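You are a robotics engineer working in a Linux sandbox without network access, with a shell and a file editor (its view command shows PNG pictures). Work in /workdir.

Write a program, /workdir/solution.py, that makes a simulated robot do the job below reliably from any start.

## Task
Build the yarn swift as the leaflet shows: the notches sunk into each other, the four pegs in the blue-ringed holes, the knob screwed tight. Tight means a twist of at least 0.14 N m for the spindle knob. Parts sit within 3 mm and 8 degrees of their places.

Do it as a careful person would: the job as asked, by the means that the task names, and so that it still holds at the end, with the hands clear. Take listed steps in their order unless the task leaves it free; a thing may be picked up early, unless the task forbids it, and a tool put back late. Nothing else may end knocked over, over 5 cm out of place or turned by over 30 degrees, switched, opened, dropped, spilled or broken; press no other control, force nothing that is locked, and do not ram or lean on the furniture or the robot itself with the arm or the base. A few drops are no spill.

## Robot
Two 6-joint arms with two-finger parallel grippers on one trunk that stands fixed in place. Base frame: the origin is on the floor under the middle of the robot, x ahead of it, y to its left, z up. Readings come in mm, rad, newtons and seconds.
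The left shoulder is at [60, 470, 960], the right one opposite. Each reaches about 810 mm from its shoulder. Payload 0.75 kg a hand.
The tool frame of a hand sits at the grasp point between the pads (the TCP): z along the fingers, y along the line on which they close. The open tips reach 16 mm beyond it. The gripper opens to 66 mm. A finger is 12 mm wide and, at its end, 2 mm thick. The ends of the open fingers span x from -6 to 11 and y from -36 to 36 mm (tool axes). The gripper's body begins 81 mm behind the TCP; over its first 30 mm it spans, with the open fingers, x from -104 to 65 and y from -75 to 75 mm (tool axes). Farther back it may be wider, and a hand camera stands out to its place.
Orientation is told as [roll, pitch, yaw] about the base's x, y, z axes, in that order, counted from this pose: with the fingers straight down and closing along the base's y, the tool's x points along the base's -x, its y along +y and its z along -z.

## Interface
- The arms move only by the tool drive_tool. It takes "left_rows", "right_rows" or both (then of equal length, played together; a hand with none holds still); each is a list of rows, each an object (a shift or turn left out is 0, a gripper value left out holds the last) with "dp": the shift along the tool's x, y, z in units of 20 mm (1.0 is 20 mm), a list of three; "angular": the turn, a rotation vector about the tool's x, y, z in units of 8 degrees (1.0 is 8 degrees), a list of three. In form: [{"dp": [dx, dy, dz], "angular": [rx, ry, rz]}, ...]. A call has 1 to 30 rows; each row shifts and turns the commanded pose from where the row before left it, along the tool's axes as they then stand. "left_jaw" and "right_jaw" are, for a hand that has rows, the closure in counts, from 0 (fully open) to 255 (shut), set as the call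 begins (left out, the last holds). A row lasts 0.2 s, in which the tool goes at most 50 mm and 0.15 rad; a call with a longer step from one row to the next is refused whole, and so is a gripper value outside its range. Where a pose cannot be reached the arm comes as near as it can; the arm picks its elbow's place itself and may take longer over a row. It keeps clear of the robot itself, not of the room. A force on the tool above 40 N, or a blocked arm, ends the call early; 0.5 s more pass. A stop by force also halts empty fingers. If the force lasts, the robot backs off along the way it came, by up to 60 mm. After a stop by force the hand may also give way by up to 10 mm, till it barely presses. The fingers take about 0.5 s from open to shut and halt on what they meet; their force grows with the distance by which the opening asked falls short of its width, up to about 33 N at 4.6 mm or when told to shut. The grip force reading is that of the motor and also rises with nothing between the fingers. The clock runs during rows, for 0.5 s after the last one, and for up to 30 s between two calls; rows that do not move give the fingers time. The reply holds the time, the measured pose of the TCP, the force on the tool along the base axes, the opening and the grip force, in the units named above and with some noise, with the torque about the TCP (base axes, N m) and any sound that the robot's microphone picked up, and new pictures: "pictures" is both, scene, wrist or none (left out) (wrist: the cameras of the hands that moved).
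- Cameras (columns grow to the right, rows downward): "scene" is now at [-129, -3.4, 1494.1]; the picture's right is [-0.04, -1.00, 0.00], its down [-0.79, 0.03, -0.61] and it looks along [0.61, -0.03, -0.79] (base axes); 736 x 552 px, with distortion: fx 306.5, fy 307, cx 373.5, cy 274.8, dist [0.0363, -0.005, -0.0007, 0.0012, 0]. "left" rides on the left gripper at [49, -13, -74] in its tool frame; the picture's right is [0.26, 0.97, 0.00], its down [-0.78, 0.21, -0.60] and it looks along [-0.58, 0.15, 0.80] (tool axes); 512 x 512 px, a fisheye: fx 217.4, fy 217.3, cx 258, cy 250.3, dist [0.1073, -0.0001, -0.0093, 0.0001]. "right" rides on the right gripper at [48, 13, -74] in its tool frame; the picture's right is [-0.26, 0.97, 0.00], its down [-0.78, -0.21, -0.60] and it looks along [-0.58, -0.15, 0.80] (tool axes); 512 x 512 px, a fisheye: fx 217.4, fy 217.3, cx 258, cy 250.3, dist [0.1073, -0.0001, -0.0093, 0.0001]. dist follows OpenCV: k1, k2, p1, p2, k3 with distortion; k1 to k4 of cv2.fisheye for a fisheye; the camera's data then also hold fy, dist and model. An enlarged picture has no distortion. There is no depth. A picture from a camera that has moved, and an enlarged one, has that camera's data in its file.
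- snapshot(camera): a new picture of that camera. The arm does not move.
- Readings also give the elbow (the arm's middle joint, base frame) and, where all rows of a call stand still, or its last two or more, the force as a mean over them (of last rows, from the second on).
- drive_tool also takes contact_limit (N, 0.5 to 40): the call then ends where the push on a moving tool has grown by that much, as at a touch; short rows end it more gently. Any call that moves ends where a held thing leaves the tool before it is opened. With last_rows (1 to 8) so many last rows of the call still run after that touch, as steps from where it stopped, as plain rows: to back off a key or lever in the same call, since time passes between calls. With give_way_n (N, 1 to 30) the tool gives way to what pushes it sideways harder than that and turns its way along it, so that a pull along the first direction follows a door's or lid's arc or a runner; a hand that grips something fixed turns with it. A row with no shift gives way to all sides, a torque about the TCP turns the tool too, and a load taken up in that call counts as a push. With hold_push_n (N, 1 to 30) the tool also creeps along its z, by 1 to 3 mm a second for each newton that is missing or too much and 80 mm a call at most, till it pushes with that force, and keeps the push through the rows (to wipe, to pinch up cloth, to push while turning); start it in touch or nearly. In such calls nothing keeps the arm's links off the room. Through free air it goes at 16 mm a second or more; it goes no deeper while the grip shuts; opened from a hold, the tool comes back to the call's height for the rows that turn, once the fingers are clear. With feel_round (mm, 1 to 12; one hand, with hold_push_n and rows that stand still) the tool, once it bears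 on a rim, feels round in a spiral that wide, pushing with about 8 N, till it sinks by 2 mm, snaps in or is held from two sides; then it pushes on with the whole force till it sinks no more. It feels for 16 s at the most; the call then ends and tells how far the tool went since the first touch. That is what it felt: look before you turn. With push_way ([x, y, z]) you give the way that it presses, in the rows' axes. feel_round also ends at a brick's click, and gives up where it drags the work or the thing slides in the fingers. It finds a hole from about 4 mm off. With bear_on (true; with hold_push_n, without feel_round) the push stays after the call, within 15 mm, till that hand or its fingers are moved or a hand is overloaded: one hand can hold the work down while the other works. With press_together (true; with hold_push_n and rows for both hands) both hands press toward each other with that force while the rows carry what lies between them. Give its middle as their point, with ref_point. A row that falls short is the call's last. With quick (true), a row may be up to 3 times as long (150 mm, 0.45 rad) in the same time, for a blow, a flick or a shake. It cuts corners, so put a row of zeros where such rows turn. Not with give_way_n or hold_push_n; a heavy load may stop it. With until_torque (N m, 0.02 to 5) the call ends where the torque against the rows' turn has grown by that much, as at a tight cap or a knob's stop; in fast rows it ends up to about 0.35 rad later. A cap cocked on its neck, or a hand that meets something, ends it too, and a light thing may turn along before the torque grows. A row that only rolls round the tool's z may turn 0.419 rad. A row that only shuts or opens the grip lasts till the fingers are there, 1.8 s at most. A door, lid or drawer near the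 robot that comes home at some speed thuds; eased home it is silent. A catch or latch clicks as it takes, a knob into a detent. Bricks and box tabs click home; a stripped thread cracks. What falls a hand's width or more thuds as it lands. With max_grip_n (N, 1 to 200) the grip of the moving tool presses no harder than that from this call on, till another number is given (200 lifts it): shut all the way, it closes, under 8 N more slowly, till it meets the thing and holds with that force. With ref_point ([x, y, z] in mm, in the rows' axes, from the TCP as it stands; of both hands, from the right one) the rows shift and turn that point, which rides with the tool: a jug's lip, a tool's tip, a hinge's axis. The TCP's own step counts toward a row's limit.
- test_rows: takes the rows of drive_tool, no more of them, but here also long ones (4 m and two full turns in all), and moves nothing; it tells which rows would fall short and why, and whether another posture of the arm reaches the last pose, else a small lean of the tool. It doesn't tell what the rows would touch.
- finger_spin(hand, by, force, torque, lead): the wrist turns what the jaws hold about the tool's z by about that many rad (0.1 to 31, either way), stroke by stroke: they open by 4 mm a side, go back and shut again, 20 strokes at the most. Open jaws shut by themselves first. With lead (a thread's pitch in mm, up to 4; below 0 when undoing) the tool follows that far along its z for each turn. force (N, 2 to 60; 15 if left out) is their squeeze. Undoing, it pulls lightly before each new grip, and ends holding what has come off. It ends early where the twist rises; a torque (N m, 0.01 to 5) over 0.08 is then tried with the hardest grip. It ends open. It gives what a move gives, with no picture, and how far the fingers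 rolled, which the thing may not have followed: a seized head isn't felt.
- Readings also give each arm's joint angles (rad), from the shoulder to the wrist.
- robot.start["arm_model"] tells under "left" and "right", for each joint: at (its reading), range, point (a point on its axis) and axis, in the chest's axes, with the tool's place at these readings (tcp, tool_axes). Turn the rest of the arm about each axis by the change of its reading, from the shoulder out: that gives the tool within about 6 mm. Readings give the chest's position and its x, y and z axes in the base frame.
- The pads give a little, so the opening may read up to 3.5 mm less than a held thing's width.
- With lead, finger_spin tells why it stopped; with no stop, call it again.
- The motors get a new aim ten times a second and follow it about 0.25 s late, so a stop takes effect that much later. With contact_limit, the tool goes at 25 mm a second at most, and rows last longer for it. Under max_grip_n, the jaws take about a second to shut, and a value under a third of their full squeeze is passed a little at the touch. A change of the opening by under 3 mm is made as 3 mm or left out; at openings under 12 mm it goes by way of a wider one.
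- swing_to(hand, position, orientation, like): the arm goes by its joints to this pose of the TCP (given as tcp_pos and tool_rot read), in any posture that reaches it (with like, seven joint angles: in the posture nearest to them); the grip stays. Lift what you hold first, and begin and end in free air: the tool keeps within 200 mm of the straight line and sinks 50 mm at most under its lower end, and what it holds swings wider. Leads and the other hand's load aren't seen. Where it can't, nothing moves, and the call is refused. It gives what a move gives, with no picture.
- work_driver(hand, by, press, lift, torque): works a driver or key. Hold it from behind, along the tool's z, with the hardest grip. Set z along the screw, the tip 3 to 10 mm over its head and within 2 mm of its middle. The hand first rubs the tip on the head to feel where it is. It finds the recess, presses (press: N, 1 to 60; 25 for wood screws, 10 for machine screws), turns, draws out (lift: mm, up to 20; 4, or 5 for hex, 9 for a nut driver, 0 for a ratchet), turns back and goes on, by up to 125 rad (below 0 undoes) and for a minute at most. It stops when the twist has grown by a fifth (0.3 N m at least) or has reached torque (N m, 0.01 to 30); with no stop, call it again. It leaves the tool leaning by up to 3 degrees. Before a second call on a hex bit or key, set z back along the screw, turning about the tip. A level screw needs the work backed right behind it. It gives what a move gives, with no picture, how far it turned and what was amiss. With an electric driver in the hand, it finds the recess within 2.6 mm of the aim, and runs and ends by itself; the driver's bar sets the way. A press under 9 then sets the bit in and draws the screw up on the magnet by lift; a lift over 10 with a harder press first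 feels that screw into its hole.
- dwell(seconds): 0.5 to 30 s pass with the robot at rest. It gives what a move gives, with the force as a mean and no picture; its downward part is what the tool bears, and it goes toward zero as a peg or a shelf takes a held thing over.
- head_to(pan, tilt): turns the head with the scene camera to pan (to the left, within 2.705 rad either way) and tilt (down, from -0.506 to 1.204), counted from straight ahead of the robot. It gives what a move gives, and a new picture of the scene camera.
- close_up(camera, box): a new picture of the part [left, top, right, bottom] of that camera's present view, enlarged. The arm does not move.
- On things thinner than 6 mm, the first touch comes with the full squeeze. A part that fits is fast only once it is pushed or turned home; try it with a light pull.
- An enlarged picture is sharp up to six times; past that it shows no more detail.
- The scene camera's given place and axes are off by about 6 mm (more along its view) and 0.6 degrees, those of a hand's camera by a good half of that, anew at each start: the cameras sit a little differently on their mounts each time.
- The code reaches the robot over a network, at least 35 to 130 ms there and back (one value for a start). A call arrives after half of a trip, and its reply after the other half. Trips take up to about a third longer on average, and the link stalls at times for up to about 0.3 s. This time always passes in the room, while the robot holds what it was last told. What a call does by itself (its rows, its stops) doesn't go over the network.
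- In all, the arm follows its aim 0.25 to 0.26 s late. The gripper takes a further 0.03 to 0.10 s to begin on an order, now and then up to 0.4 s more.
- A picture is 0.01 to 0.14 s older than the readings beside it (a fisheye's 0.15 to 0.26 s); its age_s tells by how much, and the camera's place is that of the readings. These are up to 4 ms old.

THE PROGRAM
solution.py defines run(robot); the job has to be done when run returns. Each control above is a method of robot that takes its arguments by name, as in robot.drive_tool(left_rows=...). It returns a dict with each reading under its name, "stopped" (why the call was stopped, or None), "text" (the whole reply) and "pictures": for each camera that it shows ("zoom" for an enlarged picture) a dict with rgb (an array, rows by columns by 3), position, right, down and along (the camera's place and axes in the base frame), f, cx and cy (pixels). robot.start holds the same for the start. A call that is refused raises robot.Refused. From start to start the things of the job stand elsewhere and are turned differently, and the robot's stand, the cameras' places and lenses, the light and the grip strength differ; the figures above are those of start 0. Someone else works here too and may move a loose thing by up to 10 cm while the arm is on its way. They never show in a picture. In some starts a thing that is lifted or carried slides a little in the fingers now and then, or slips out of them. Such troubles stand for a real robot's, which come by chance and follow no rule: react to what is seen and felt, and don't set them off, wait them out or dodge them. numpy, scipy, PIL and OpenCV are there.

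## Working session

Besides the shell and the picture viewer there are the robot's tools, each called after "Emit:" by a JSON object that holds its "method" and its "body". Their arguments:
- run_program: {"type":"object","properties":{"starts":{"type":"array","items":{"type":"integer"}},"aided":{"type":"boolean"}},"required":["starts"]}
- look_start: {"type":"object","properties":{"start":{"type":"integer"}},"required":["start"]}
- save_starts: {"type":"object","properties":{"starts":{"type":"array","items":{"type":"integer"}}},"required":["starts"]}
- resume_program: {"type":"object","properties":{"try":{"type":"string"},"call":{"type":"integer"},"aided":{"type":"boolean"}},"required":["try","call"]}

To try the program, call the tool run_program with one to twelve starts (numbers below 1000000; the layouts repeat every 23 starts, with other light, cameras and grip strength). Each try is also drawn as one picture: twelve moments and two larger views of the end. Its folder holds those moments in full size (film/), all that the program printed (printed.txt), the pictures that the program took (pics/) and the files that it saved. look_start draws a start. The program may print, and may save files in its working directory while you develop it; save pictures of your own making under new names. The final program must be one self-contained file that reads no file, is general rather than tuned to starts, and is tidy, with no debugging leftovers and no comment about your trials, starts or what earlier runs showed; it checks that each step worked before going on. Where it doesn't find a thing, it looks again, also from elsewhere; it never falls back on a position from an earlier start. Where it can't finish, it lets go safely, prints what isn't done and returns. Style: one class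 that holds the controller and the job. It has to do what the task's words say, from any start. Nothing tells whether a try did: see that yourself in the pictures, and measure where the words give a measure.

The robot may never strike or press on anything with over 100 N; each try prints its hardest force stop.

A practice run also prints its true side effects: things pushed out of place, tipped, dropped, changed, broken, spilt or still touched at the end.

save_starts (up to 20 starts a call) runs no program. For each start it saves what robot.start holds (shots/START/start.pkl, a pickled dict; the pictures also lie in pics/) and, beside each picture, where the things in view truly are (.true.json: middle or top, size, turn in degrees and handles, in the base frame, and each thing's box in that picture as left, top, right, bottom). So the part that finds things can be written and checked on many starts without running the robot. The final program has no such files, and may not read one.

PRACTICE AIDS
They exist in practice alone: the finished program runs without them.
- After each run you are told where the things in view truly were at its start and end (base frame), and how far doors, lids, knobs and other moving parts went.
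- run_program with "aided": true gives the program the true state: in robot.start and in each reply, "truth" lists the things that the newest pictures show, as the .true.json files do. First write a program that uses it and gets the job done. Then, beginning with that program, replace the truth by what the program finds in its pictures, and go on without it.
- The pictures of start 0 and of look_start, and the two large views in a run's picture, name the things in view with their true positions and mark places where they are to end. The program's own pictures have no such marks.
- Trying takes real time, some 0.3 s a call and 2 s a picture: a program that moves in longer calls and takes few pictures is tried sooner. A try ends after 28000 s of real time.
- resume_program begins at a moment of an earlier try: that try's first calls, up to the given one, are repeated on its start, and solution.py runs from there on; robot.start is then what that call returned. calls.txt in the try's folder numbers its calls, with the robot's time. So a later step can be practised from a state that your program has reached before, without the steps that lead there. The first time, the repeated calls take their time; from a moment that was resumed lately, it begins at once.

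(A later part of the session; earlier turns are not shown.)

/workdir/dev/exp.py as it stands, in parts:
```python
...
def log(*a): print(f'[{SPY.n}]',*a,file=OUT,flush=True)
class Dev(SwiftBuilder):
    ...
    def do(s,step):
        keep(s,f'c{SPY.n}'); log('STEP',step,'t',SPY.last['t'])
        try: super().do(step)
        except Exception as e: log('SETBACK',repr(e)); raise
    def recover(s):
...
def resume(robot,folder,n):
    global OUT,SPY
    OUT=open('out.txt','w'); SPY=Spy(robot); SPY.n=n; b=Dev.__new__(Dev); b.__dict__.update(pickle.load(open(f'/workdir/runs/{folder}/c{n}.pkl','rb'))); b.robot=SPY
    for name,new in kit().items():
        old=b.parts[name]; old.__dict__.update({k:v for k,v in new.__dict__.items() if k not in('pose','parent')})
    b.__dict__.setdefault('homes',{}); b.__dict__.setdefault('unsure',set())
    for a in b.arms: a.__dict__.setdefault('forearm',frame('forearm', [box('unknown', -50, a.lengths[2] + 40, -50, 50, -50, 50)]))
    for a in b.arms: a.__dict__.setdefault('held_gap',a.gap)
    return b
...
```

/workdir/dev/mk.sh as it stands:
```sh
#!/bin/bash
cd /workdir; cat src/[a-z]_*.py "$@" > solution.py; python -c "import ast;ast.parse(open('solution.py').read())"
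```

Emit:
{"method": "run_program", "body": {"starts": [161,162,163,164,165,166,167,168,169,170,171,172]}}

```text
start 161: the program crashed; ended at 0 s after 0 calls; force stops 0; side effects: none; picture: runs/062_start161/film.png
truly, at the start (base frame, mm): long swift foot middle [569.0, -20.0, 785.0], turned 106.0 degrees; short swift foot middle [376.0, 194.0, 750.0], turned 92.0 degrees; tall spacer middle [464.0, -234.0, 755.0], turned -120.0 degrees; lower swift arm middle [567.0, 456.0, 749.0], turned 180.0 degrees; upper swift arm middle [583.0, 361.0, 749.0], turned -13.0 degrees; nylon washer middle [458.0, 30.0, 745.0], turned 166.0 degrees; skein peg middle [637.0, -230.0, 802.0], turned -104.0 degrees; skein peg middle [626.0, -271.0, 802.0], turned -104.0 degrees; skein peg middle [616.0, -313.0, 802.0], turned -104.0 degrees; skein peg middle [605.0, -355.0, 802.0], turned -104.0 degrees; yarn guide post middle [595.0, -397.0, 810.0], turned -104.0 degrees; spindle knob middle [491.0, -369.0, 751.0], turned -67.0 degrees
truly, at the end (base frame, mm): long swift foot middle [569.0, -20.0, 785.0], turned 106.0 degrees; short swift foot middle [376.0, 194.0, 750.0], turned 92.0 degrees; tall spacer middle [464.0, -234.0, 755.0], turned -120.0 degrees; lower swift arm middle [567.0, 456.0, 749.0], turned 180.0 degrees; upper swift arm middle [583.0, 361.0, 749.0], turned -13.0 degrees; nylon washer middle [458.0, 30.0, 745.0], turned 166.0 degrees; skein peg middle [637.0, -230.0, 802.0], turned -104.0 degrees; skein peg middle [626.0, -271.0, 802.0], turned -104.0 degrees; skein peg middle [616.0, -313.0, 802.0], turned -104.0 degrees; skein peg middle [605.0, -355.0, 802.0], turned -104.0 degrees; yarn guide post middle [595.0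, -397.0, 810.0], turned -104.0 degrees; spindle knob middle [491.0, -369.0, 751.0], turned -67.0 degrees
Traceback (most recent call last):
  File "solution.py", line 2108, in run
    begin(robot).build()
    ~~~~~~~~~~~~~~~~~~^^
  File "solution.py", line 1967, in build
    self.do(step)
    ~~~~~~~^^^^^^
  File "solution.py", line 2077, in do
    keep(s,f'c{SPY.n}'); log('STEP',step,'t',SPY.last['t'])
    ~~~~^^^^^^^^^^^^^^^
  File "solution.py", line 2094, in keep
    if PICS: pickle.dump({k:v for k,v in b.__dict__.items() if k not in('robot','goal')},open(name+'.pkl','wb'))
             ~~~~~~~~~~~^^^^^^^^^^^^^^^^^^^^^^^^^^^^^^^^^^^^^^^^^^^^^^^^^^^^^^^^^^^^^^^^^^^^^^^^^^^^^^^^^^^^^^^^
_pickle.PicklingError: Can't pickle <class '<run_path>.Setback'>: import of module '<run_path>' failed

start 162: the program crashed; ended at 0 s after 0 calls; force stops 0; side effects: none; picture: runs/062_start162/film.png
truly, at the start (base frame, mm): long swift foot middle [437.0, -93.0, 785.0], turned -14.0 degrees; short swift foot middle [452.0, 125.0, 750.0], turned -19.0 degrees; tall spacer middle [605.0, -222.0, 755.0], turned -146.0 degrees; lower swift arm middle [490.0, 446.0, 749.0], turned 125.0 degrees; upper swift arm middle [506.0, 270.0, 749.0], turned 1.0 degrees; nylon washer middle [367.0, -406.0, 745.0], turned 141.0 degrees; skein peg middle [601.0, -315.0, 802.0], turned -96.0 degrees; skein peg middle [597.0, -358.0, 802.0], turned -96.0 degrees; skein peg middle [593.0, -401.0, 802.0], turned -96.0 degrees; skein peg middle [588.0, -444.0, 802.0], turned -96.0 degrees; yarn guide post middle [584.0, -486.0, 810.0], turned -96.0 degrees; spindle knob middle [451.0, -378.0, 751.0], turned 118.0 degrees
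truly, at the end (base frame, mm): long swift foot middle [437.0, -93.0, 785.0], turned -14.0 degrees; short swift foot middle [452.0, 125.0, 750.0], turned -19.0 degrees; tall spacer middle [605.0, -222.0, 755.0], turned -146.0 degrees; lower swift arm middle [490.0, 446.0, 749.0], turned 125.0 degrees; upper swift arm middle [506.0, 270.0, 749.0], turned 1.0 degrees; nylon washer middle [367.0, -406.0, 745.0], turned 141.0 degrees; skein peg middle [601.0, -315.0, 802.0], turned -96.0 degrees; skein peg middle [597.0, -358.0, 802.0], turned -96.0 degrees; skein peg middle [593.0, -401.0, 802.0], turned -96.0 degrees; skein peg middle [588.0, -444.0, 802.0], turned -96.0 degrees; yarn guide post middle [584.0, -486.0, 810.0], turned -96.0 degrees; spindle knob middle [451.0, -378.0, 751.0], turned 118.0 degrees
Traceback (most recent call last):
  File "solution.py", line 2108, in run
    begin(robot).build()
    ~~~~~~~~~~~~~~~~~~^^
  File "solution.py", line 1967, in build
    self.do(step)
    ~~~~~~~^^^^^^
  File "solution.py", line 2077, in do
    keep(s,f'c{SPY.n}'); log('STEP',step,'t',SPY.last['t'])
    ~~~~^^^^^^^^^^^^^^^
  File "solution.py", line 2094, in keep
    if PICS: pickle.dump({k:v for k,v in b.__dict__.items() if k not in('robot','goal')},open(name+'.pkl','wb'))
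             ~~~~~~~~~~~^^^^^^^^^^^^^^^^^^^^^^^^^^^^^^^^^^^^^^^^^^^^^^^^^^^^^^^^^^^^^^^^^^^^^^^^^^^^^^^^^^^^^^^^
_pickle.PicklingError: Can't pickle <class '<run_path>.Setback'>: import of module '<run_path>' failed

start 163: the program crashed; ended at 0 s after 0 calls; force stops 0; side effects: none; picture: runs/062_start163/film.png
truly, at the start (base frame, mm): long swift foot middle [491.0, -63.0, 785.0], turned 71.0 degrees; short swift foot middle [443.0, 202.0, 750.0], turned -2.0 degrees; tall spacer middle [314.0, -446.0, 755.0], turned -122.0 degrees; lower swift arm middle [482.0, 313.0, 749.0], turned -12.0 degrees; upper swift arm middle [499.0, 464.0, 749.0], turned -1.0 degrees; nylon washer middle [370.0, -101.0, 745.0], turned 27.0 degrees; skein peg middle [498.0, -355.0, 802.0], turned -105.0 degrees; skein peg middle [487.0, -397.0, 802.0], turned -105.0 degrees; skein peg middle [476.0, -438.0, 802.0], turned -105.0 degrees; skein peg middle [465.0, -480.0, 802.0], turned -105.0 degrees; yarn guide post middle [454.0, -521.0, 810.0], turned -105.0 degrees; spindle knob middle [599.0, -351.0, 751.0], turned -156.0 degrees; peg block middle [476.0, -438.0, 752.0], turned -105.0 degrees
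truly, at the end (base frame, mm): long swift foot middle [491.0, -63.0, 785.0], turned 71.0 degrees; short swift foot middle [443.0, 202.0, 750.0], turned -2.0 degrees; tall spacer middle [314.0, -446.0, 755.0], turned -122.0 degrees; lower swift arm middle [482.0, 313.0, 749.0], turned -12.0 degrees; upper swift arm middle [499.0, 464.0, 749.0], turned -1.0 degrees; nylon washer middle [370.0, -101.0, 745.0], turned 27.0 degrees; skein peg middle [498.0, -355.0, 802.0], turned -105.0 degrees; skein peg middle [487.0, -397.0, 802.0], turned -105.0 degrees; skein peg middle [476.0, -438.0, 802.0], turned -105.0 degrees; skein peg middle [465.0, -480.0, 802.0], turned -105.0 degrees; yarn guide post middle [454.0, -521.0, 810.0], turned -105.0 degrees; spindle knob middle [599.0, -351.0, 751.0], turned -156.0 degrees; peg block middle [476.0, -438.0, 752.0], turned -105.0 degrees
Traceback (most recent call last):
  File "solution.py", line 2108, in run
    begin(robot).build()
    ~~~~~~~~~~~~~~~~~~^^
  File "solution.py", line 1967, in build
    self.do(step)
    ~~~~~~~^^^^^^
  File "solution.py", line 2077, in do
    keep(s,f'c{SPY.n}'); log('STEP',step,'t',SPY.last['t'])
    ~~~~^^^^^^^^^^^^^^^
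  File "solution.py", line 2094, in keep
    if PICS: pickle.dump({k:v for k,v in b.__dict__.items() if k not in('robot','goal')},open(name+'.pkl','wb'))
             ~~~~~~~~~~~^^^^^^^^^^^^^^^^^^^^^^^^^^^^^^^^^^^^^^^^^^^^^^^^^^^^^^^^^^^^^^^^^^^^^^^^^^^^^^^^^^^^^^^^
_pickle.PicklingError: Can't pickle <class '<run_path>.Setback'>: import of module '<run_path>' failed

start 164: the program crashed; ended at 0 s after 0 calls; force stops 0; side effects: none; picture: runs/062_start164/film.png
truly, at the start (base frame, mm): long swift foot middle [378.0, 71.0, 785.0], turned -109.0 degrees; short swift foot middle [414.0, 293.0, 750.0], turned -1.0 degrees; tall spacer middle [381.0, -306.0, 755.0], turned -40.0 degrees; lower swift arm middle [461.0, 376.0, 749.0], turned 169.0 degrees; upper swift arm middle [512.0, 553.0, 749.0], turned -178.0 degrees; nylon washer middle [618.0, 38.0, 745.0], turned -12.0 degrees; skein peg middle [485.0, -154.0, 802.0], turned -96.0 degrees; skein peg middle [481.0, -197.0, 802.0], turned -96.0 degrees; skein peg middle [476.0, -239.0, 802.0], turned -96.0 degrees; skein peg middle [471.0, -282.0, 802.0], turned -96.0 degrees; yarn guide post middle [466.0, -325.0, 810.0], turned -96.0 degrees; spindle knob middle [345.0, -371.0, 751.0], turned -32.0 degrees; peg block middle [476.0, -239.0, 752.0], turned -96.0 degrees; swift leaflet middle [773.0, -19.0, 873.0], turned -88.0 degrees
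truly, at the end (base frame, mm): long swift foot middle [378.0, 71.0, 785.0], turned -109.0 degrees; short swift foot middle [414.0, 293.0, 750.0], turned -1.0 degrees; tall spacer middle [381.0, -306.0, 755.0], turned -40.0 degrees; lower swift arm middle [461.0, 376.0, 749.0], turned 169.0 degrees; upper swift arm middle [512.0, 553.0, 749.0], turned -178.0 degrees; nylon washer middle [618.0, 38.0, 745.0], turned -12.0 degrees; skein peg middle [485.0, -154.0, 802.0], turned -96.0 degrees; skein peg middle [481.0, -197.0, 802.0], turned -96.0 degrees; skein peg middle [476.0, -239.0, 802.0], turned -96.0 degrees; skein peg middle [471.0, -282.0, 802.0], turned -96.0 degrees; yarn guide post middle [466.0, -325.0, 810.0], turned -96.0 degrees; spindle knob middle [345.0, -371.0, 751.0], turned -32.0 degrees; peg block middle [476.0, -239.0, 752.0], turned -96.0 degrees; swift leaflet middle [773.0, -19.0, 873.0], turned -88.0 degrees
Traceback (most recent call last):
  File "solution.py", line 2108, in run
    begin(robot).build()
    ~~~~~~~~~~~~~~~~~~^^
  File "solution.py", line 1967, in build
    self.do(step)
    ~~~~~~~^^^^^^
  File "solution.py", line 2077, in do
    keep(s,f'c{SPY.n}'); log('STEP',step,'t',SPY.last['t'])
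    ~~~~^^^^^^^^^^^^^^^
  File "solution.py", line 2094, in keep
    if PICS: pickle.dump({k:v for k,v in b.__dict__.items() if k not in('robot','goal')},open(name+'.pkl','wb'))
             ~~~~~~~~~~~^^^^^^^^^^^^^^^^^^^^^^^^^^^^^^^^^^^^^^^^^^^^^^^^^^^^^^^^^^^^^^^^^^^^^^^^^^^^^^^^^^^^^^^^
_pickle.PicklingError: Can't pickle <class '<run_path>.Setback'>: import of module '<run_path>' failed

start 165: the program crashed; ended at 0 s after 0 calls; force stops 0; side effects: none; picture: runs/062_start165/film.png
truly, at the start (base frame, mm): long swift foot middle [459.0, 68.0, 785.0], turned -99.0 degrees; short swift foot middle [555.0, -6.0, 750.0], turned -91.0 degrees; tall spacer middle [339.0, -359.0, 755.0], turned -54.0 degrees; lower swift arm middle [492.0, 419.0, 749.0], turned 173.0 degrees; upper swift arm middle [519.0, 289.0, 749.0], turned -2.0 degrees; nylon washer middle [528.0, -353.0, 745.0], turned 16.0 degrees; skein peg middle [625.0, -260.0, 802.0], turned -82.0 degrees; skein peg middle [631.0, -303.0, 802.0], turned -82.0 degrees; skein peg middle [637.0, -345.0, 802.0], turned -82.0 degrees; skein peg middle [643.0, -388.0, 802.0], turned -82.0 degrees; yarn guide post middle [649.0, -431.0, 810.0], turned -82.0 degrees; spindle knob middle [351.0, -213.0, 751.0], turned 109.0 degrees
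truly, at the end (base frame, mm): long swift foot middle [459.0, 68.0, 785.0], turned -99.0 degrees; short swift foot middle [555.0, -6.0, 750.0], turned -91.0 degrees; tall spacer middle [339.0, -359.0, 755.0], turned -54.0 degrees; lower swift arm middle [492.0, 419.0, 749.0], turned 173.0 degrees; upper swift arm middle [519.0, 289.0, 749.0], turned -2.0 degrees; nylon washer middle [528.0, -353.0, 745.0], turned 16.0 degrees; skein peg middle [625.0, -260.0, 802.0], turned -82.0 degrees; skein peg middle [631.0, -303.0, 802.0], turned -82.0 degrees; skein peg middle [637.0, -345.0, 802.0], turned -82.0 degrees; skein peg middle [643.0, -388.0, 802.0], turned -82.0 degrees; yarn guide post middle [649.0, -431.0, 810.0], turned -82.0 degrees; spindle knob middle [351.0, -213.0, 751.0], turned 109.0 degrees
Traceback (most recent call last):
  File "solution.py", line 2108, in run
    begin(robot).build()
    ~~~~~~~~~~~~~~~~~~^^
  File "solution.py", line 1967, in build
    self.do(step)
    ~~~~~~~^^^^^^
  File "solution.py", line 2077, in do
    keep(s,f'c{SPY.n}'); log('STEP',step,'t',SPY.last['t'])
    ~~~~^^^^^^^^^^^^^^^
  File "solution.py", line 2094, in keep
    if PICS: pickle.dump({k:v for k,v in b.__dict__.items() if k not in('robot','goal')},open(name+'.pkl','wb'))
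             ~~~~~~~~~~~^^^^^^^^^^^^^^^^^^^^^^^^^^^^^^^^^^^^^^^^^^^^^^^^^^^^^^^^^^^^^^^^^^^^^^^^^^^^^^^^^^^^^^^^
_pickle.PicklingError: Can't pickle <class '<run_path>.Setback'>: import of module '<run_path>' failed

start 166: the program crashed; ended at 0 s after 0 calls; force stops 0; side effects: none; picture: runs/062_start166/film.png
truly, at the start (base frame, mm): long swift foot middle [582.0, 237.0, 785.0], turned -171.0 degrees; short swift foot middle [425.0, 29.0, 750.0], turned 77.0 degrees; tall spacer middle [354.0, -373.0, 755.0], turned -103.0 degrees; lower swift arm middle [447.0, 459.0, 749.0], turned -177.0 degrees; upper swift arm middle [635.0, 361.0, 749.0], turned 178.0 degrees; nylon washer middle [592.0, 101.0, 745.0], turned -98.0 degrees; skein peg middle [592.0, -230.0, 802.0], turned -105.0 degrees; skein peg middle [580.0, -271.0, 802.0], turned -105.0 degrees; skein peg middle [569.0, -313.0, 802.0], turned -105.0 degrees; skein peg middle [557.0, -354.0, 802.0], turned -105.0 degrees; yarn guide post middle [546.0, -395.0, 810.0], turned -105.0 degrees; spindle knob middle [608.0, -110.0, 751.0], turned -166.0 degrees
truly, at the end (base frame, mm): long swift foot middle [582.0, 237.0, 785.0], turned -171.0 degrees; short swift foot middle [425.0, 29.0, 750.0], turned 77.0 degrees; tall spacer middle [354.0, -373.0, 755.0], turned -103.0 degrees; lower swift arm middle [447.0, 459.0, 749.0], turned -177.0 degrees; upper swift arm middle [635.0, 361.0, 749.0], turned 178.0 degrees; nylon washer middle [592.0, 101.0, 745.0], turned -98.0 degrees; skein peg middle [592.0, -230.0, 802.0], turned -105.0 degrees; skein peg middle [580.0, -271.0, 802.0], turned -105.0 degrees; skein peg middle [569.0, -313.0, 802.0], turned -105.0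 degrees; skein peg middle [557.0, -354.0, 802.0], turned -105.0 degrees; yarn guide post middle [546.0, -395.0, 810.0], turned -105.0 degrees; spindle knob middle [608.0, -110.0, 751.0], turned -166.0 degrees
Traceback (most recent call last):
  File "solution.py", line 2108, in run
    begin(robot).build()
    ~~~~~~~~~~~~~~~~~~^^
  File "solution.py", line 1967, in build
    self.do(step)
    ~~~~~~~^^^^^^
  File "solution.py", line 2077, in do
    keep(s,f'c{SPY.n}'); log('STEP',step,'t',SPY.last['t'])
    ~~~~^^^^^^^^^^^^^^^
  File "solution.py", line 2094, in keep
    if PICS: pickle.dump({k:v for k,v in b.__dict__.items() if k not in('robot','goal')},open(name+'.pkl','wb'))
             ~~~~~~~~~~~^^^^^^^^^^^^^^^^^^^^^^^^^^^^^^^^^^^^^^^^^^^^^^^^^^^^^^^^^^^^^^^^^^^^^^^^^^^^^^^^^^^^^^^^
_pickle.PicklingError: Can't pickle <class '<run_path>.Setback'>: import of module '<run_path>' failed

start 167: the program crashed; ended at 0 s after 0 calls; force stops 0; side effects: none; picture: runs/062_start167/film.png
truly, at the start (base frame, mm): long swift foot middle [429.0, -74.0, 785.0], turned -18.0 degrees; short swift foot middle [498.0, 34.0, 750.0], turned -3.0 degrees; tall spacer middle [291.0, -255.0, 755.0], turned 177.0 degrees; lower swift arm middle [548.0, 329.0, 749.0], turned -17.0 degrees; upper swift arm middle [431.0, 169.0, 749.0], turned -7.0 degrees; nylon washer middle [654.0, -590.0, 745.0], turned 134.0 degrees; skein peg middle [565.0, -302.0, 802.0], turned -109.0 degrees; skein peg middle [551.0, -343.0, 802.0], turned -109.0 degrees; skein peg middle [537.0, -384.0, 802.0], turned -109.0 degrees; skein peg middle [523.0, -424.0, 802.0], turned -109.0 degrees; yarn guide post middle [509.0, -465.0, 810.0], turned -109.0 degrees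; spindle knob middle [346.0, -252.0, 751.0], turned -50.0 degrees; peg block middle [537.0, -384.0, 752.0], turned -109.0 degrees
truly, at the end (base frame, mm): long swift foot middle [429.0, -74.0, 785.0], turned -18.0 degrees; short swift foot middle [498.0, 34.0, 750.0], turned -3.0 degrees; tall spacer middle [291.0, -255.0, 755.0], turned 177.0 degrees; lower swift arm middle [548.0, 329.0, 749.0], turned -17.0 degrees; upper swift arm middle [431.0, 169.0, 749.0], turned -7.0 degrees; nylon washer middle [654.0, -590.0, 745.0], turned 134.0 degrees; skein peg middle [565.0, -302.0, 802.0], turned -109.0 degrees; skein peg middle [551.0, -343.0, 802.0], turned -109.0 degrees; skein peg middle [537.0, -384.0, 802.0], turned -109.0 degrees; skein peg middle [523.0, -424.0, 802.0], turned -109.0 degrees; yarn guide post middle [509.0, -465.0, 810.0], turned -109.0 degrees; spindle knob middle [346.0, -252.0, 751.0], turned -50.0 degrees; peg block middle [537.0, -384.0, 752.0], turned -109.0 degrees
Traceback (most recent call last):
  File "solution.py", line 2108, in run
    begin(robot).build()
    ~~~~~~~~~~~~~~~~~~^^
  File "solution.py", line 1967, in build
    self.do(step)
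    ~~~~~~~^^^^^^
  File "solution.py", line 2077, in do
    keep(s,f'c{SPY.n}'); log('STEP',step,'t',SPY.last['t'])
    ~~~~^^^^^^^^^^^^^^^
  File "solution.py", line 2094, in keep
    if PICS: pickle.dump({k:v for k,v in b.__dict__.items() if k not in('robot','goal')},open(name+'.pkl','wb'))
             ~~~~~~~~~~~^^^^^^^^^^^^^^^^^^^^^^^^^^^^^^^^^^^^^^^^^^^^^^^^^^^^^^^^^^^^^^^^^^^^^^^^^^^^^^^^^^^^^^^^
_pickle.PicklingError: Can't pickle <class '<run_path>.Setback'>: import of module '<run_path>' failed

start 168: the program crashed; ended at 0 s after 0 calls; force stops 0; side effects: none; picture: runs/062_start168/film.png
truly, at the start (base frame, mm): long swift foot middle [509.0, 69.0, 785.0], turned 79.0 degrees; short swift foot middle [347.0, 84.0, 750.0], turned -95.0 degrees; tall spacer middle [530.0, -566.0, 755.0], turned 23.0 degrees; lower swift arm middle [481.0, 336.0, 749.0], turned -5.0 degrees; upper swift arm middle [442.0, 268.0, 749.0], turned 1.0 degrees; nylon washer middle [529.0, -128.0, 745.0], turned -24.0 degrees; skein peg middle [543.0, -288.0, 802.0], turned -77.0 degrees; skein peg middle [553.0, -330.0, 802.0], turned -77.0 degrees; skein peg middle [562.0, -372.0, 802.0], turned -77.0 degrees; skein peg middle [572.0, -414.0, 802.0], turned -77.0 degrees; yarn guide post middle [582.0, -456.0, 810.0], turned -77.0 degrees; spindle knob middle [595.0, -160.0, 751.0], turned 138.0 degrees; peg block middle [562.0, -372.0, 752.0], turned -77.0 degrees
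truly, at the end (base frame, mm): long swift foot middle [509.0, 69.0, 785.0], turned 79.0 degrees; short swift foot middle [347.0, 84.0, 750.0], turned -95.0 degrees; tall spacer middle [530.0, -566.0, 755.0], turned 23.0 degrees; lower swift arm middle [481.0, 336.0, 749.0], turned -5.0 degrees; upper swift arm middle [442.0, 268.0, 749.0], turned 1.0 degrees; nylon washer middle [529.0, -128.0, 745.0], turned -24.0 degrees; skein peg middle [543.0, -288.0, 802.0], turned -77.0 degrees; skein peg middle [553.0, -330.0, 802.0], turned -77.0 degrees; skein peg middle [562.0, -372.0, 802.0], turned -77.0 degrees; skein peg middle [572.0, -414.0, 802.0], turned -77.0 degrees; yarn guide post middle [582.0, -456.0, 810.0], turned -77.0 degrees; spindle knob middle [595.0, -160.0, 751.0], turned 138.0 degrees; peg block middle [562.0, -372.0, 752.0], turned -77.0 degrees
Traceback (most recent call last):
  File "solution.py", line 2108, in run
    begin(robot).build()
    ~~~~~~~~~~~~~~~~~~^^
  File "solution.py", line 1967, in build
    self.do(step)
    ~~~~~~~^^^^^^
  File "solution.py", line 2077, in do
    keep(s,f'c{SPY.n}'); log('STEP',step,'t',SPY.last['t'])
    ~~~~^^^^^^^^^^^^^^^
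  File "solution.py", line 2094, in keep
    if PICS: pickle.dump({k:v for k,v in b.__dict__.items() if k not in('robot','goal')},open(name+'.pkl','wb'))
             ~~~~~~~~~~~^^^^^^^^^^^^^^^^^^^^^^^^^^^^^^^^^^^^^^^^^^^^^^^^^^^^^^^^^^^^^^^^^^^^^^^^^^^^^^^^^^^^^^^^
_pickle.PicklingError: Can't pickle <class '<run_path>.Setback'>: import of module '<run_path>' failed

start 169: the program crashed; ended at 0 s after 0 calls; force stops 0; side effects: none; picture: runs/062_start169/film.png
truly, at the start (base frame, mm): long swift foot middle [504.0, 73.0, 785.0], turned 26.0 degrees; short swift foot middle [543.0, 242.0, 750.0], turned 22.0 degrees; tall spacer middle [591.0, -383.0, 755.0], turned 108.0 degrees; lower swift arm middle [514.0, 497.0, 749.0], turned 173.0 degrees; upper swift arm middle [440.0, 392.0, 749.0], turned -13.0 degrees; nylon washer middle [450.0, -110.0, 745.0], turned 139.0 degrees; skein peg middle [469.0, -172.0, 802.0], turned -80.0 degrees; skein peg middle [477.0, -214.0, 802.0], turned -80.0 degrees; skein peg middle [485.0, -257.0, 802.0], turned -80.0 degrees; skein peg middle [493.0, -299.0, 802.0], turned -80.0 degrees; yarn guide post middle [500.0, -341.0, 810.0], turned -80.0 degrees; spindle knob middle [542.0, -100.0, 751.0], turned 134.0 degrees; peg block middle [485.0, -257.0, 752.0], turned -80.0 degrees
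truly, at the end (base frame, mm): long swift foot middle [504.0, 73.0, 785.0], turned 26.0 degrees; short swift foot middle [543.0, 242.0, 750.0], turned 22.0 degrees; tall spacer middle [591.0, -383.0, 755.0], turned 108.0 degrees; lower swift arm middle [514.0, 497.0, 749.0], turned 173.0 degrees; upper swift arm middle [440.0, 392.0, 749.0], turned -13.0 degrees; nylon washer middle [450.0, -110.0, 745.0], turned 139.0 degrees; skein peg middle [469.0, -172.0, 802.0], turned -80.0 degrees; skein peg middle [477.0, -214.0, 802.0], turned -80.0 degrees; skein peg middle [485.0, -257.0, 802.0], turned -80.0 degrees; skein peg middle [493.0, -299.0, 802.0], turned -80.0 degrees; yarn guide post middle [500.0, -341.0, 810.0], turned -80.0 degrees; spindle knob middle [542.0, -100.0, 751.0], turned 134.0 degrees; peg block middle [485.0, -257.0, 752.0], turned -80.0 degrees
Traceback (most recent call last):
  File "solution.py", line 2108, in run
    begin(robot).build()
    ~~~~~~~~~~~~~~~~~~^^
  File "solution.py", line 1967, in build
    self.do(step)
    ~~~~~~~^^^^^^
  File "solution.py", line 2077, in do
    keep(s,f'c{SPY.n}'); log('STEP',step,'t',SPY.last['t'])
    ~~~~^^^^^^^^^^^^^^^
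  File "solution.py", line 2094, in keep
    if PICS: pickle.dump({k:v for k,v in b.__dict__.items() if k not in('robot','goal')},open(name+'.pkl','wb'))
             ~~~~~~~~~~~^^^^^^^^^^^^^^^^^^^^^^^^^^^^^^^^^^^^^^^^^^^^^^^^^^^^^^^^^^^^^^^^^^^^^^^^^^^^^^^^^^^^^^^^
_pickle.PicklingError: Can't pickle <class '<run_path>.Setback'>: import of module '<run_path>' failed

start 170: the program crashed; ended at 0 s after 0 calls; force stops 0; side effects: none; picture: runs/062_start170/film.png
truly, at the start (base frame, mm): long swift foot middle [409.0, -12.0, 785.0], turned -62.0 degrees; short swift foot middle [379.0, 274.0, 750.0], turned 172.0 degrees; tall spacer middle [365.0, -207.0, 755.0], turned 158.0 degrees; lower swift arm middle [324.0, 443.0, 749.0], turned 9.0 degrees; upper swift arm middle [377.0, 343.0, 749.0], turned 0.0 degrees; nylon washer middle [189.0, 25.0, 745.0], turned -109.0 degrees; skein peg middle [503.0, -207.0, 802.0], turned -68.0 degrees; skein peg middle [519.0, -247.0, 802.0], turned -68.0 degrees; skein peg middle [535.0, -287.0, 802.0], turned -68.0 degrees; skein peg middle [551.0, -327.0, 802.0], turned -68.0 degrees; yarn guide post middle [567.0, -367.0, 810.0], turned -68.0 degrees; spindle knob middle [313.0, -379.0, 751.0], turned -77.0 degrees; peg block middle [535.0, -287.0, 752.0], turned -68.0 degrees; swift leaflet middle [719.0, -38.0, 873.0], turned -89.0 degrees
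truly, at the end (base frame, mm): long swift foot middle [409.0, -12.0, 785.0], turned -62.0 degrees; short swift foot middle [379.0, 274.0, 750.0], turned 172.0 degrees; tall spacer middle [365.0, -207.0, 755.0], turned 158.0 degrees; lower swift arm middle [324.0, 443.0, 749.0], turned 9.0 degrees; upper swift arm middle [377.0, 343.0, 749.0], turned 0.0 degrees; nylon washer middle [189.0, 25.0, 745.0], turned -109.0 degrees; skein peg middle [503.0, -207.0, 802.0], turned -68.0 degrees; skein peg middle [519.0, -247.0, 802.0], turned -68.0 degrees; skein peg middle [535.0, -287.0, 802.0], turned -68.0 degrees; skein peg middle [551.0, -327.0, 802.0], turned -68.0 degrees; yarn guide post middle [567.0, -367.0, 810.0], turned -68.0 degrees; spindle knob middle [313.0, -379.0, 751.0], turned -77.0 degrees; peg block middle [535.0, -287.0, 752.0], turned -68.0 degrees; swift leaflet middle [719.0, -38.0, 873.0], turned -89.0 degrees
Traceback (most recent call last):
  File "solution.py", line 2108, in run
    begin(robot).build()
    ~~~~~~~~~~~~~~~~~~^^
  File "solution.py", line 1967, in build
    self.do(step)
    ~~~~~~~^^^^^^
  File "solution.py", line 2077, in do
    keep(s,f'c{SPY.n}'); log('STEP',step,'t',SPY.last['t'])
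    ~~~~^^^^^^^^^^^^^^^
  File "solution.py", line 2094, in keep
    if PICS: pickle.dump({k:v for k,v in b.__dict__.items() if k not in('robot','goal')},open(name+'.pkl','wb'))
             ~~~~~~~~~~~^^^^^^^^^^^^^^^^^^^^^^^^^^^^^^^^^^^^^^^^^^^^^^^^^^^^^^^^^^^^^^^^^^^^^^^^^^^^^^^^^^^^^^^^
_pickle.PicklingError: Can't pickle <class '<run_path>.Setback'>: import of module '<run_path>' failed

start 171: the program crashed; ended at 0 s after 0 calls; force stops 0; side effects: none; picture: runs/062_start171/film.png
truly, at the start (base frame, mm): long swift foot middle [497.0, -104.0, 785.0], turned -92.0 degrees; short swift foot middle [378.0, -71.0, 750.0], turned -83.0 degrees; tall spacer middle [574.0, -135.0, 755.0], turned -155.0 degrees; lower swift arm middle [417.0, 396.0, 749.0], turned 24.0 degrees; upper swift arm middle [448.0, 208.0, 749.0], turned -2.0 degrees; nylon washer middle [525.0, -410.0, 745.0], turned -145.0 degrees; skein peg middle [601.0, -286.0, 802.0], turned -90.0 degrees; skein peg middle [601.0, -329.0, 802.0], turned -90.0 degrees; skein peg middle [601.0, -372.0, 802.0], turned -90.0 degrees; skein peg middle [600.0, -415.0, 802.0], turned -90.0 degrees; yarn guide post middle [600.0, -458.0, 810.0], turned -90.0 degrees; spindle knob middle [324.0, -295.0, 751.0], turned -129.0 degrees
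truly, at the end (base frame, mm): long swift foot middle [497.0, -104.0, 785.0], turned -92.0 degrees; short swift foot middle [378.0, -71.0, 750.0], turned -83.0 degrees; tall spacer middle [574.0, -135.0, 755.0], turned -155.0 degrees; lower swift arm middle [417.0, 396.0, 749.0], turned 24.0 degrees; upper swift arm middle [448.0, 208.0, 749.0], turned -2.0 degrees; nylon washer middle [525.0, -410.0, 745.0], turned -145.0 degrees; skein peg middle [601.0, -286.0, 802.0], turned -90.0 degrees; skein peg middle [601.0, -329.0, 802.0], turned -90.0 degrees; skein peg middle [601.0, -372.0, 802.0], turned -90.0 degrees; skein peg middle [600.0, -415.0, 802.0], turned -90.0 degrees; yarn guide post middle [600.0, -458.0, 810.0], turned -90.0 degrees; spindle knob middle [324.0, -295.0, 751.0], turned -129.0 degrees
Traceback (most recent call last):
  File "solution.py", line 2108, in run
    begin(robot).build()
    ~~~~~~~~~~~~~~~~~~^^
  File "solution.py", line 1967, in build
    self.do(step)
    ~~~~~~~^^^^^^
  File "solution.py", line 2077, in do
    keep(s,f'c{SPY.n}'); log('STEP',step,'t',SPY.last['t'])
    ~~~~^^^^^^^^^^^^^^^
  File "solution.py", line 2094, in keep
    if PICS: pickle.dump({k:v for k,v in b.__dict__.items() if k not in('robot','goal')},open(name+'.pkl','wb'))
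             ~~~~~~~~~~~^^^^^^^^^^^^^^^^^^^^^^^^^^^^^^^^^^^^^^^^^^^^^^^^^^^^^^^^^^^^^^^^^^^^^^^^^^^^^^^^^^^^^^^^
_pickle.PicklingError: Can't pickle <class '<run_path>.Setback'>: import of module '<run_path>' failed

start 172: the program crashed; ended at 0 s after 0 calls; force stops 0; side effects: none; picture: runs/062_start172/film.png
truly, at the start (base frame, mm): long swift foot middle [429.0, -93.0, 785.0], turned 180.0 degrees; short swift foot middle [483.0, 113.0, 750.0], turned 21.0 degrees; tall spacer middle [384.0, -203.0, 755.0], turned -95.0 degrees; lower swift arm middle [534.0, 469.0, 749.0], turned -25.0 degrees; upper swift arm middle [484.0, 306.0, 749.0], turned -170.0 degrees; nylon washer middle [282.0, 11.0, 745.0], turned -170.0 degrees; skein peg middle [577.0, -174.0, 802.0], turned -121.0 degrees; skein peg middle [555.0, -211.0, 802.0], turned -121.0 degrees; skein peg middle [533.0, -248.0, 802.0], turned -121.0 degrees; skein peg middle [510.0, -284.0, 802.0], turned -121.0 degrees; yarn guide post middle [488.0, -321.0, 810.0], turned -121.0 degrees; spindle knob middle [374.0, -431.0, 751.0], turned 52.0 degrees; peg block middle [533.0, -248.0, 752.0], turned -121.0 degrees; swift leaflet middle [764.0, -107.0, 873.0], turned -90.0 degrees
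truly, at the end (base frame, mm): long swift foot middle [429.0, -93.0, 785.0], turned 180.0 degrees; short swift foot middle [483.0, 113.0, 750.0], turned 21.0 degrees; tall spacer middle [384.0, -203.0, 755.0], turned -95.0 degrees; lower swift arm middle [534.0, 469.0, 749.0], turned -25.0 degrees; upper swift arm middle [484.0, 306.0, 749.0], turned -170.0 degrees; nylon washer middle [282.0, 11.0, 745.0], turned -170.0 degrees; skein peg middle [577.0, -174.0, 802.0], turned -121.0 degrees; skein peg middle [555.0, -211.0, 802.0], turned -121.0 degrees; skein peg middle [533.0, -248.0, 802.0], turned -121.0 degrees; skein peg middle [510.0, -284.0, 802.0], turned -121.0 degrees; yarn guide post middle [488.0, -321.0, 810.0], turned -121.0 degrees; spindle knob middle [374.0, -431.0, 751.0], turned 52.0 degrees; peg block middle [533.0, -248.0, 752.0], turned -121.0 degrees; swift leaflet middle [764.0, -107.0, 873.0], turned -90.0 degrees
Traceback (most recent call last):
  File "solution.py", line 2108, in run
    begin(robot).build()
    ~~~~~~~~~~~~~~~~~~^^
  File "solution.py", line 1967, in build
    self.do(step)
    ~~~~~~~^^^^^^
  File "solution.py", line 2077, in do
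    keep(s,f'c{SPY.n}'); log('STEP',step,'t',SPY.last['t'])
    ~~~~^^^^^^^^^^^^^^^
  File "solution.py", line 2094, in keep
    if PICS: pickle.dump({k:v for k,v in b.__dict__.items() if k not in('robot','goal')},open(name+'.pkl','wb'))
             ~~~~~~~~~~~^^^^^^^^^^^^^^^^^^^^^^^^^^^^^^^^^^^^^^^^^^^^^^^^^^^^^^^^^^^^^^^^^^^^^^^^^^^^^^^^^^^^^^^^
_pickle.PicklingError: Can't pickle <class '<run_path>.Setback'>: import of module '<run_path>' failed
```

```bash
cd /workdir && python - <<'E'
s=open('/workdir/dev/exp.py').read()
s=s.replace("if k not in('robot','goal')","if k not in('robot','goal','troubles')")
s=s.replace("b.robot=SPY\n","b.robot=SPY; b.troubles=(Setback,robot.Refused,ValueError)\n")
s=s.replace("except Exception as e: log('SETBACK',repr(e)); raise","except Exception as e: log('SETBACK',repr(e),'' if isinstance(e,Setback) else traceback.format_exc()[-600:]); raise")
open('/workdir/dev/exp.py','w').write(s)
E
dev/mk.sh dev/exp.py; ls runs/062_start161
```

```text
c0.pkl
film
film.png
out.txt
pics
printed.txt
solution.py
```

Emit:
{"method": "run_program", "body": {"starts": [161,166]}}

```text
start 161: the program ran to its end; ended at 930 s after 480 calls; force stops 0; side effects: none; picture: runs/063_start161/film.png
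truly, at the start (base frame, mm): long swift foot middle [569.0, -20.0, 785.0], turned 106.0 degrees; short swift foot middle [376.0, 194.0, 750.0], turned 92.0 degrees; tall spacer middle [464.0, -234.0, 755.0], turned -120.0 degrees; lower swift arm middle [567.0, 456.0, 749.0], turned 180.0 degrees; upper swift arm middle [583.0, 361.0, 749.0], turned -13.0 degrees; nylon washer middle [458.0, 30.0, 745.0], turned 166.0 degrees; skein peg middle [637.0, -230.0, 802.0], turned -104.0 degrees; skein peg middle [626.0, -271.0, 802.0], turned -104.0 degrees; skein peg middle [616.0, -313.0, 802.0], turned -104.0 degrees; skein peg middle [605.0, -355.0, 802.0], turned -104.0 degrees; yarn guide post middle [595.0, -397.0, 810.0], turned -104.0 degrees; spindle knob middle [491.0, -369.0, 751.0], turned -67.0 degrees
truly, at the end (base frame, mm): long swift foot middle [418.0, -46.0, 785.0], turned -20.0 degrees; short swift foot middle [380.0, -33.0, 750.0], turned -111.0 degrees; tall spacer middle [380.0, -33.0, 775.0], turned -21.0 degrees; lower swift arm middle [380.0, -32.0, 799.0], turned -156.0 degrees; upper swift arm middle [380.0, -32.0, 799.0], turned -66.0 degrees; nylon washer middle [380.0, -32.0, 813.0], turned 111.0 degrees; skein peg middle [480.0, 13.0, 847.0], turned -64.0 degrees; skein peg middle [280.0, -76.0, 847.0], turned -69.0 degrees; skein peg middle [335.0, 67.0, 847.0], turned 24.0 degrees; skein peg middle [426.0, -132.0, 847.0], turned 25.0 degrees; yarn guide post middle [551.0, -96.0, 806.0], turned -20.0 degrees; spindle knob middle [380.0, -32.0, 830.0], turned 93.0 degrees
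lower arm: the lower arm is not where it was
The swift is built.

start 166: the program ran to its end; ended at 856 s after 437 calls; force stops 0; side effects: none; picture: runs/063_start166/film.png
truly, at the start (base frame, mm): long swift foot middle [582.0, 237.0, 785.0], turned -171.0 degrees; short swift foot middle [425.0, 29.0, 750.0], turned 77.0 degrees; tall spacer middle [354.0, -373.0, 755.0], turned -103.0 degrees; lower swift arm middle [447.0, 459.0, 749.0], turned -177.0 degrees; upper swift arm middle [635.0, 361.0, 749.0], turned 178.0 degrees; nylon washer middle [592.0, 101.0, 745.0], turned -98.0 degrees; skein peg middle [592.0, -230.0, 802.0], turned -105.0 degrees; skein peg middle [580.0, -271.0, 802.0], turned -105.0 degrees; skein peg middle [569.0, -313.0, 802.0], turned -105.0 degrees; skein peg middle [557.0, -354.0, 802.0], turned -105.0 degrees; yarn guide post middle [546.0, -395.0, 810.0], turned -105.0 degrees; spindle knob middle [608.0, -110.0, 751.0], turned -166.0 degrees
truly, at the end (base frame, mm): long swift foot middle [371.0, -42.0, 785.0], turned -86.0 degrees; short swift foot middle [368.0, -2.0, 750.0], turned -177.0 degrees; tall spacer middle [369.0, -2.0, 775.0], turned 4.0 degrees; lower swift arm middle [369.0, -2.0, 799.0], turned 137.0 degrees; upper swift arm middle [369.0, -2.0, 799.0], turned 47.0 degrees; nylon washer middle [369.0, -2.0, 813.0], turned 175.0 degrees; skein peg middle [448.0, -77.0, 847.0], turned -44.0 degrees; skein peg middle [289.0, 72.0, 847.0], turned 47.0 degrees; skein peg middle [444.0, 78.0, 847.0], turned 46.0 degrees; skein peg middle [294.0, -82.0, 847.0], turned -116.0 degrees; yarn guide post middle [381.0, -183.0, 806.0], turned 93.0 degrees; spindle knob middle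 [369.0, -2.0, 830.0], turned -58.0 degrees
The swift is built.
```

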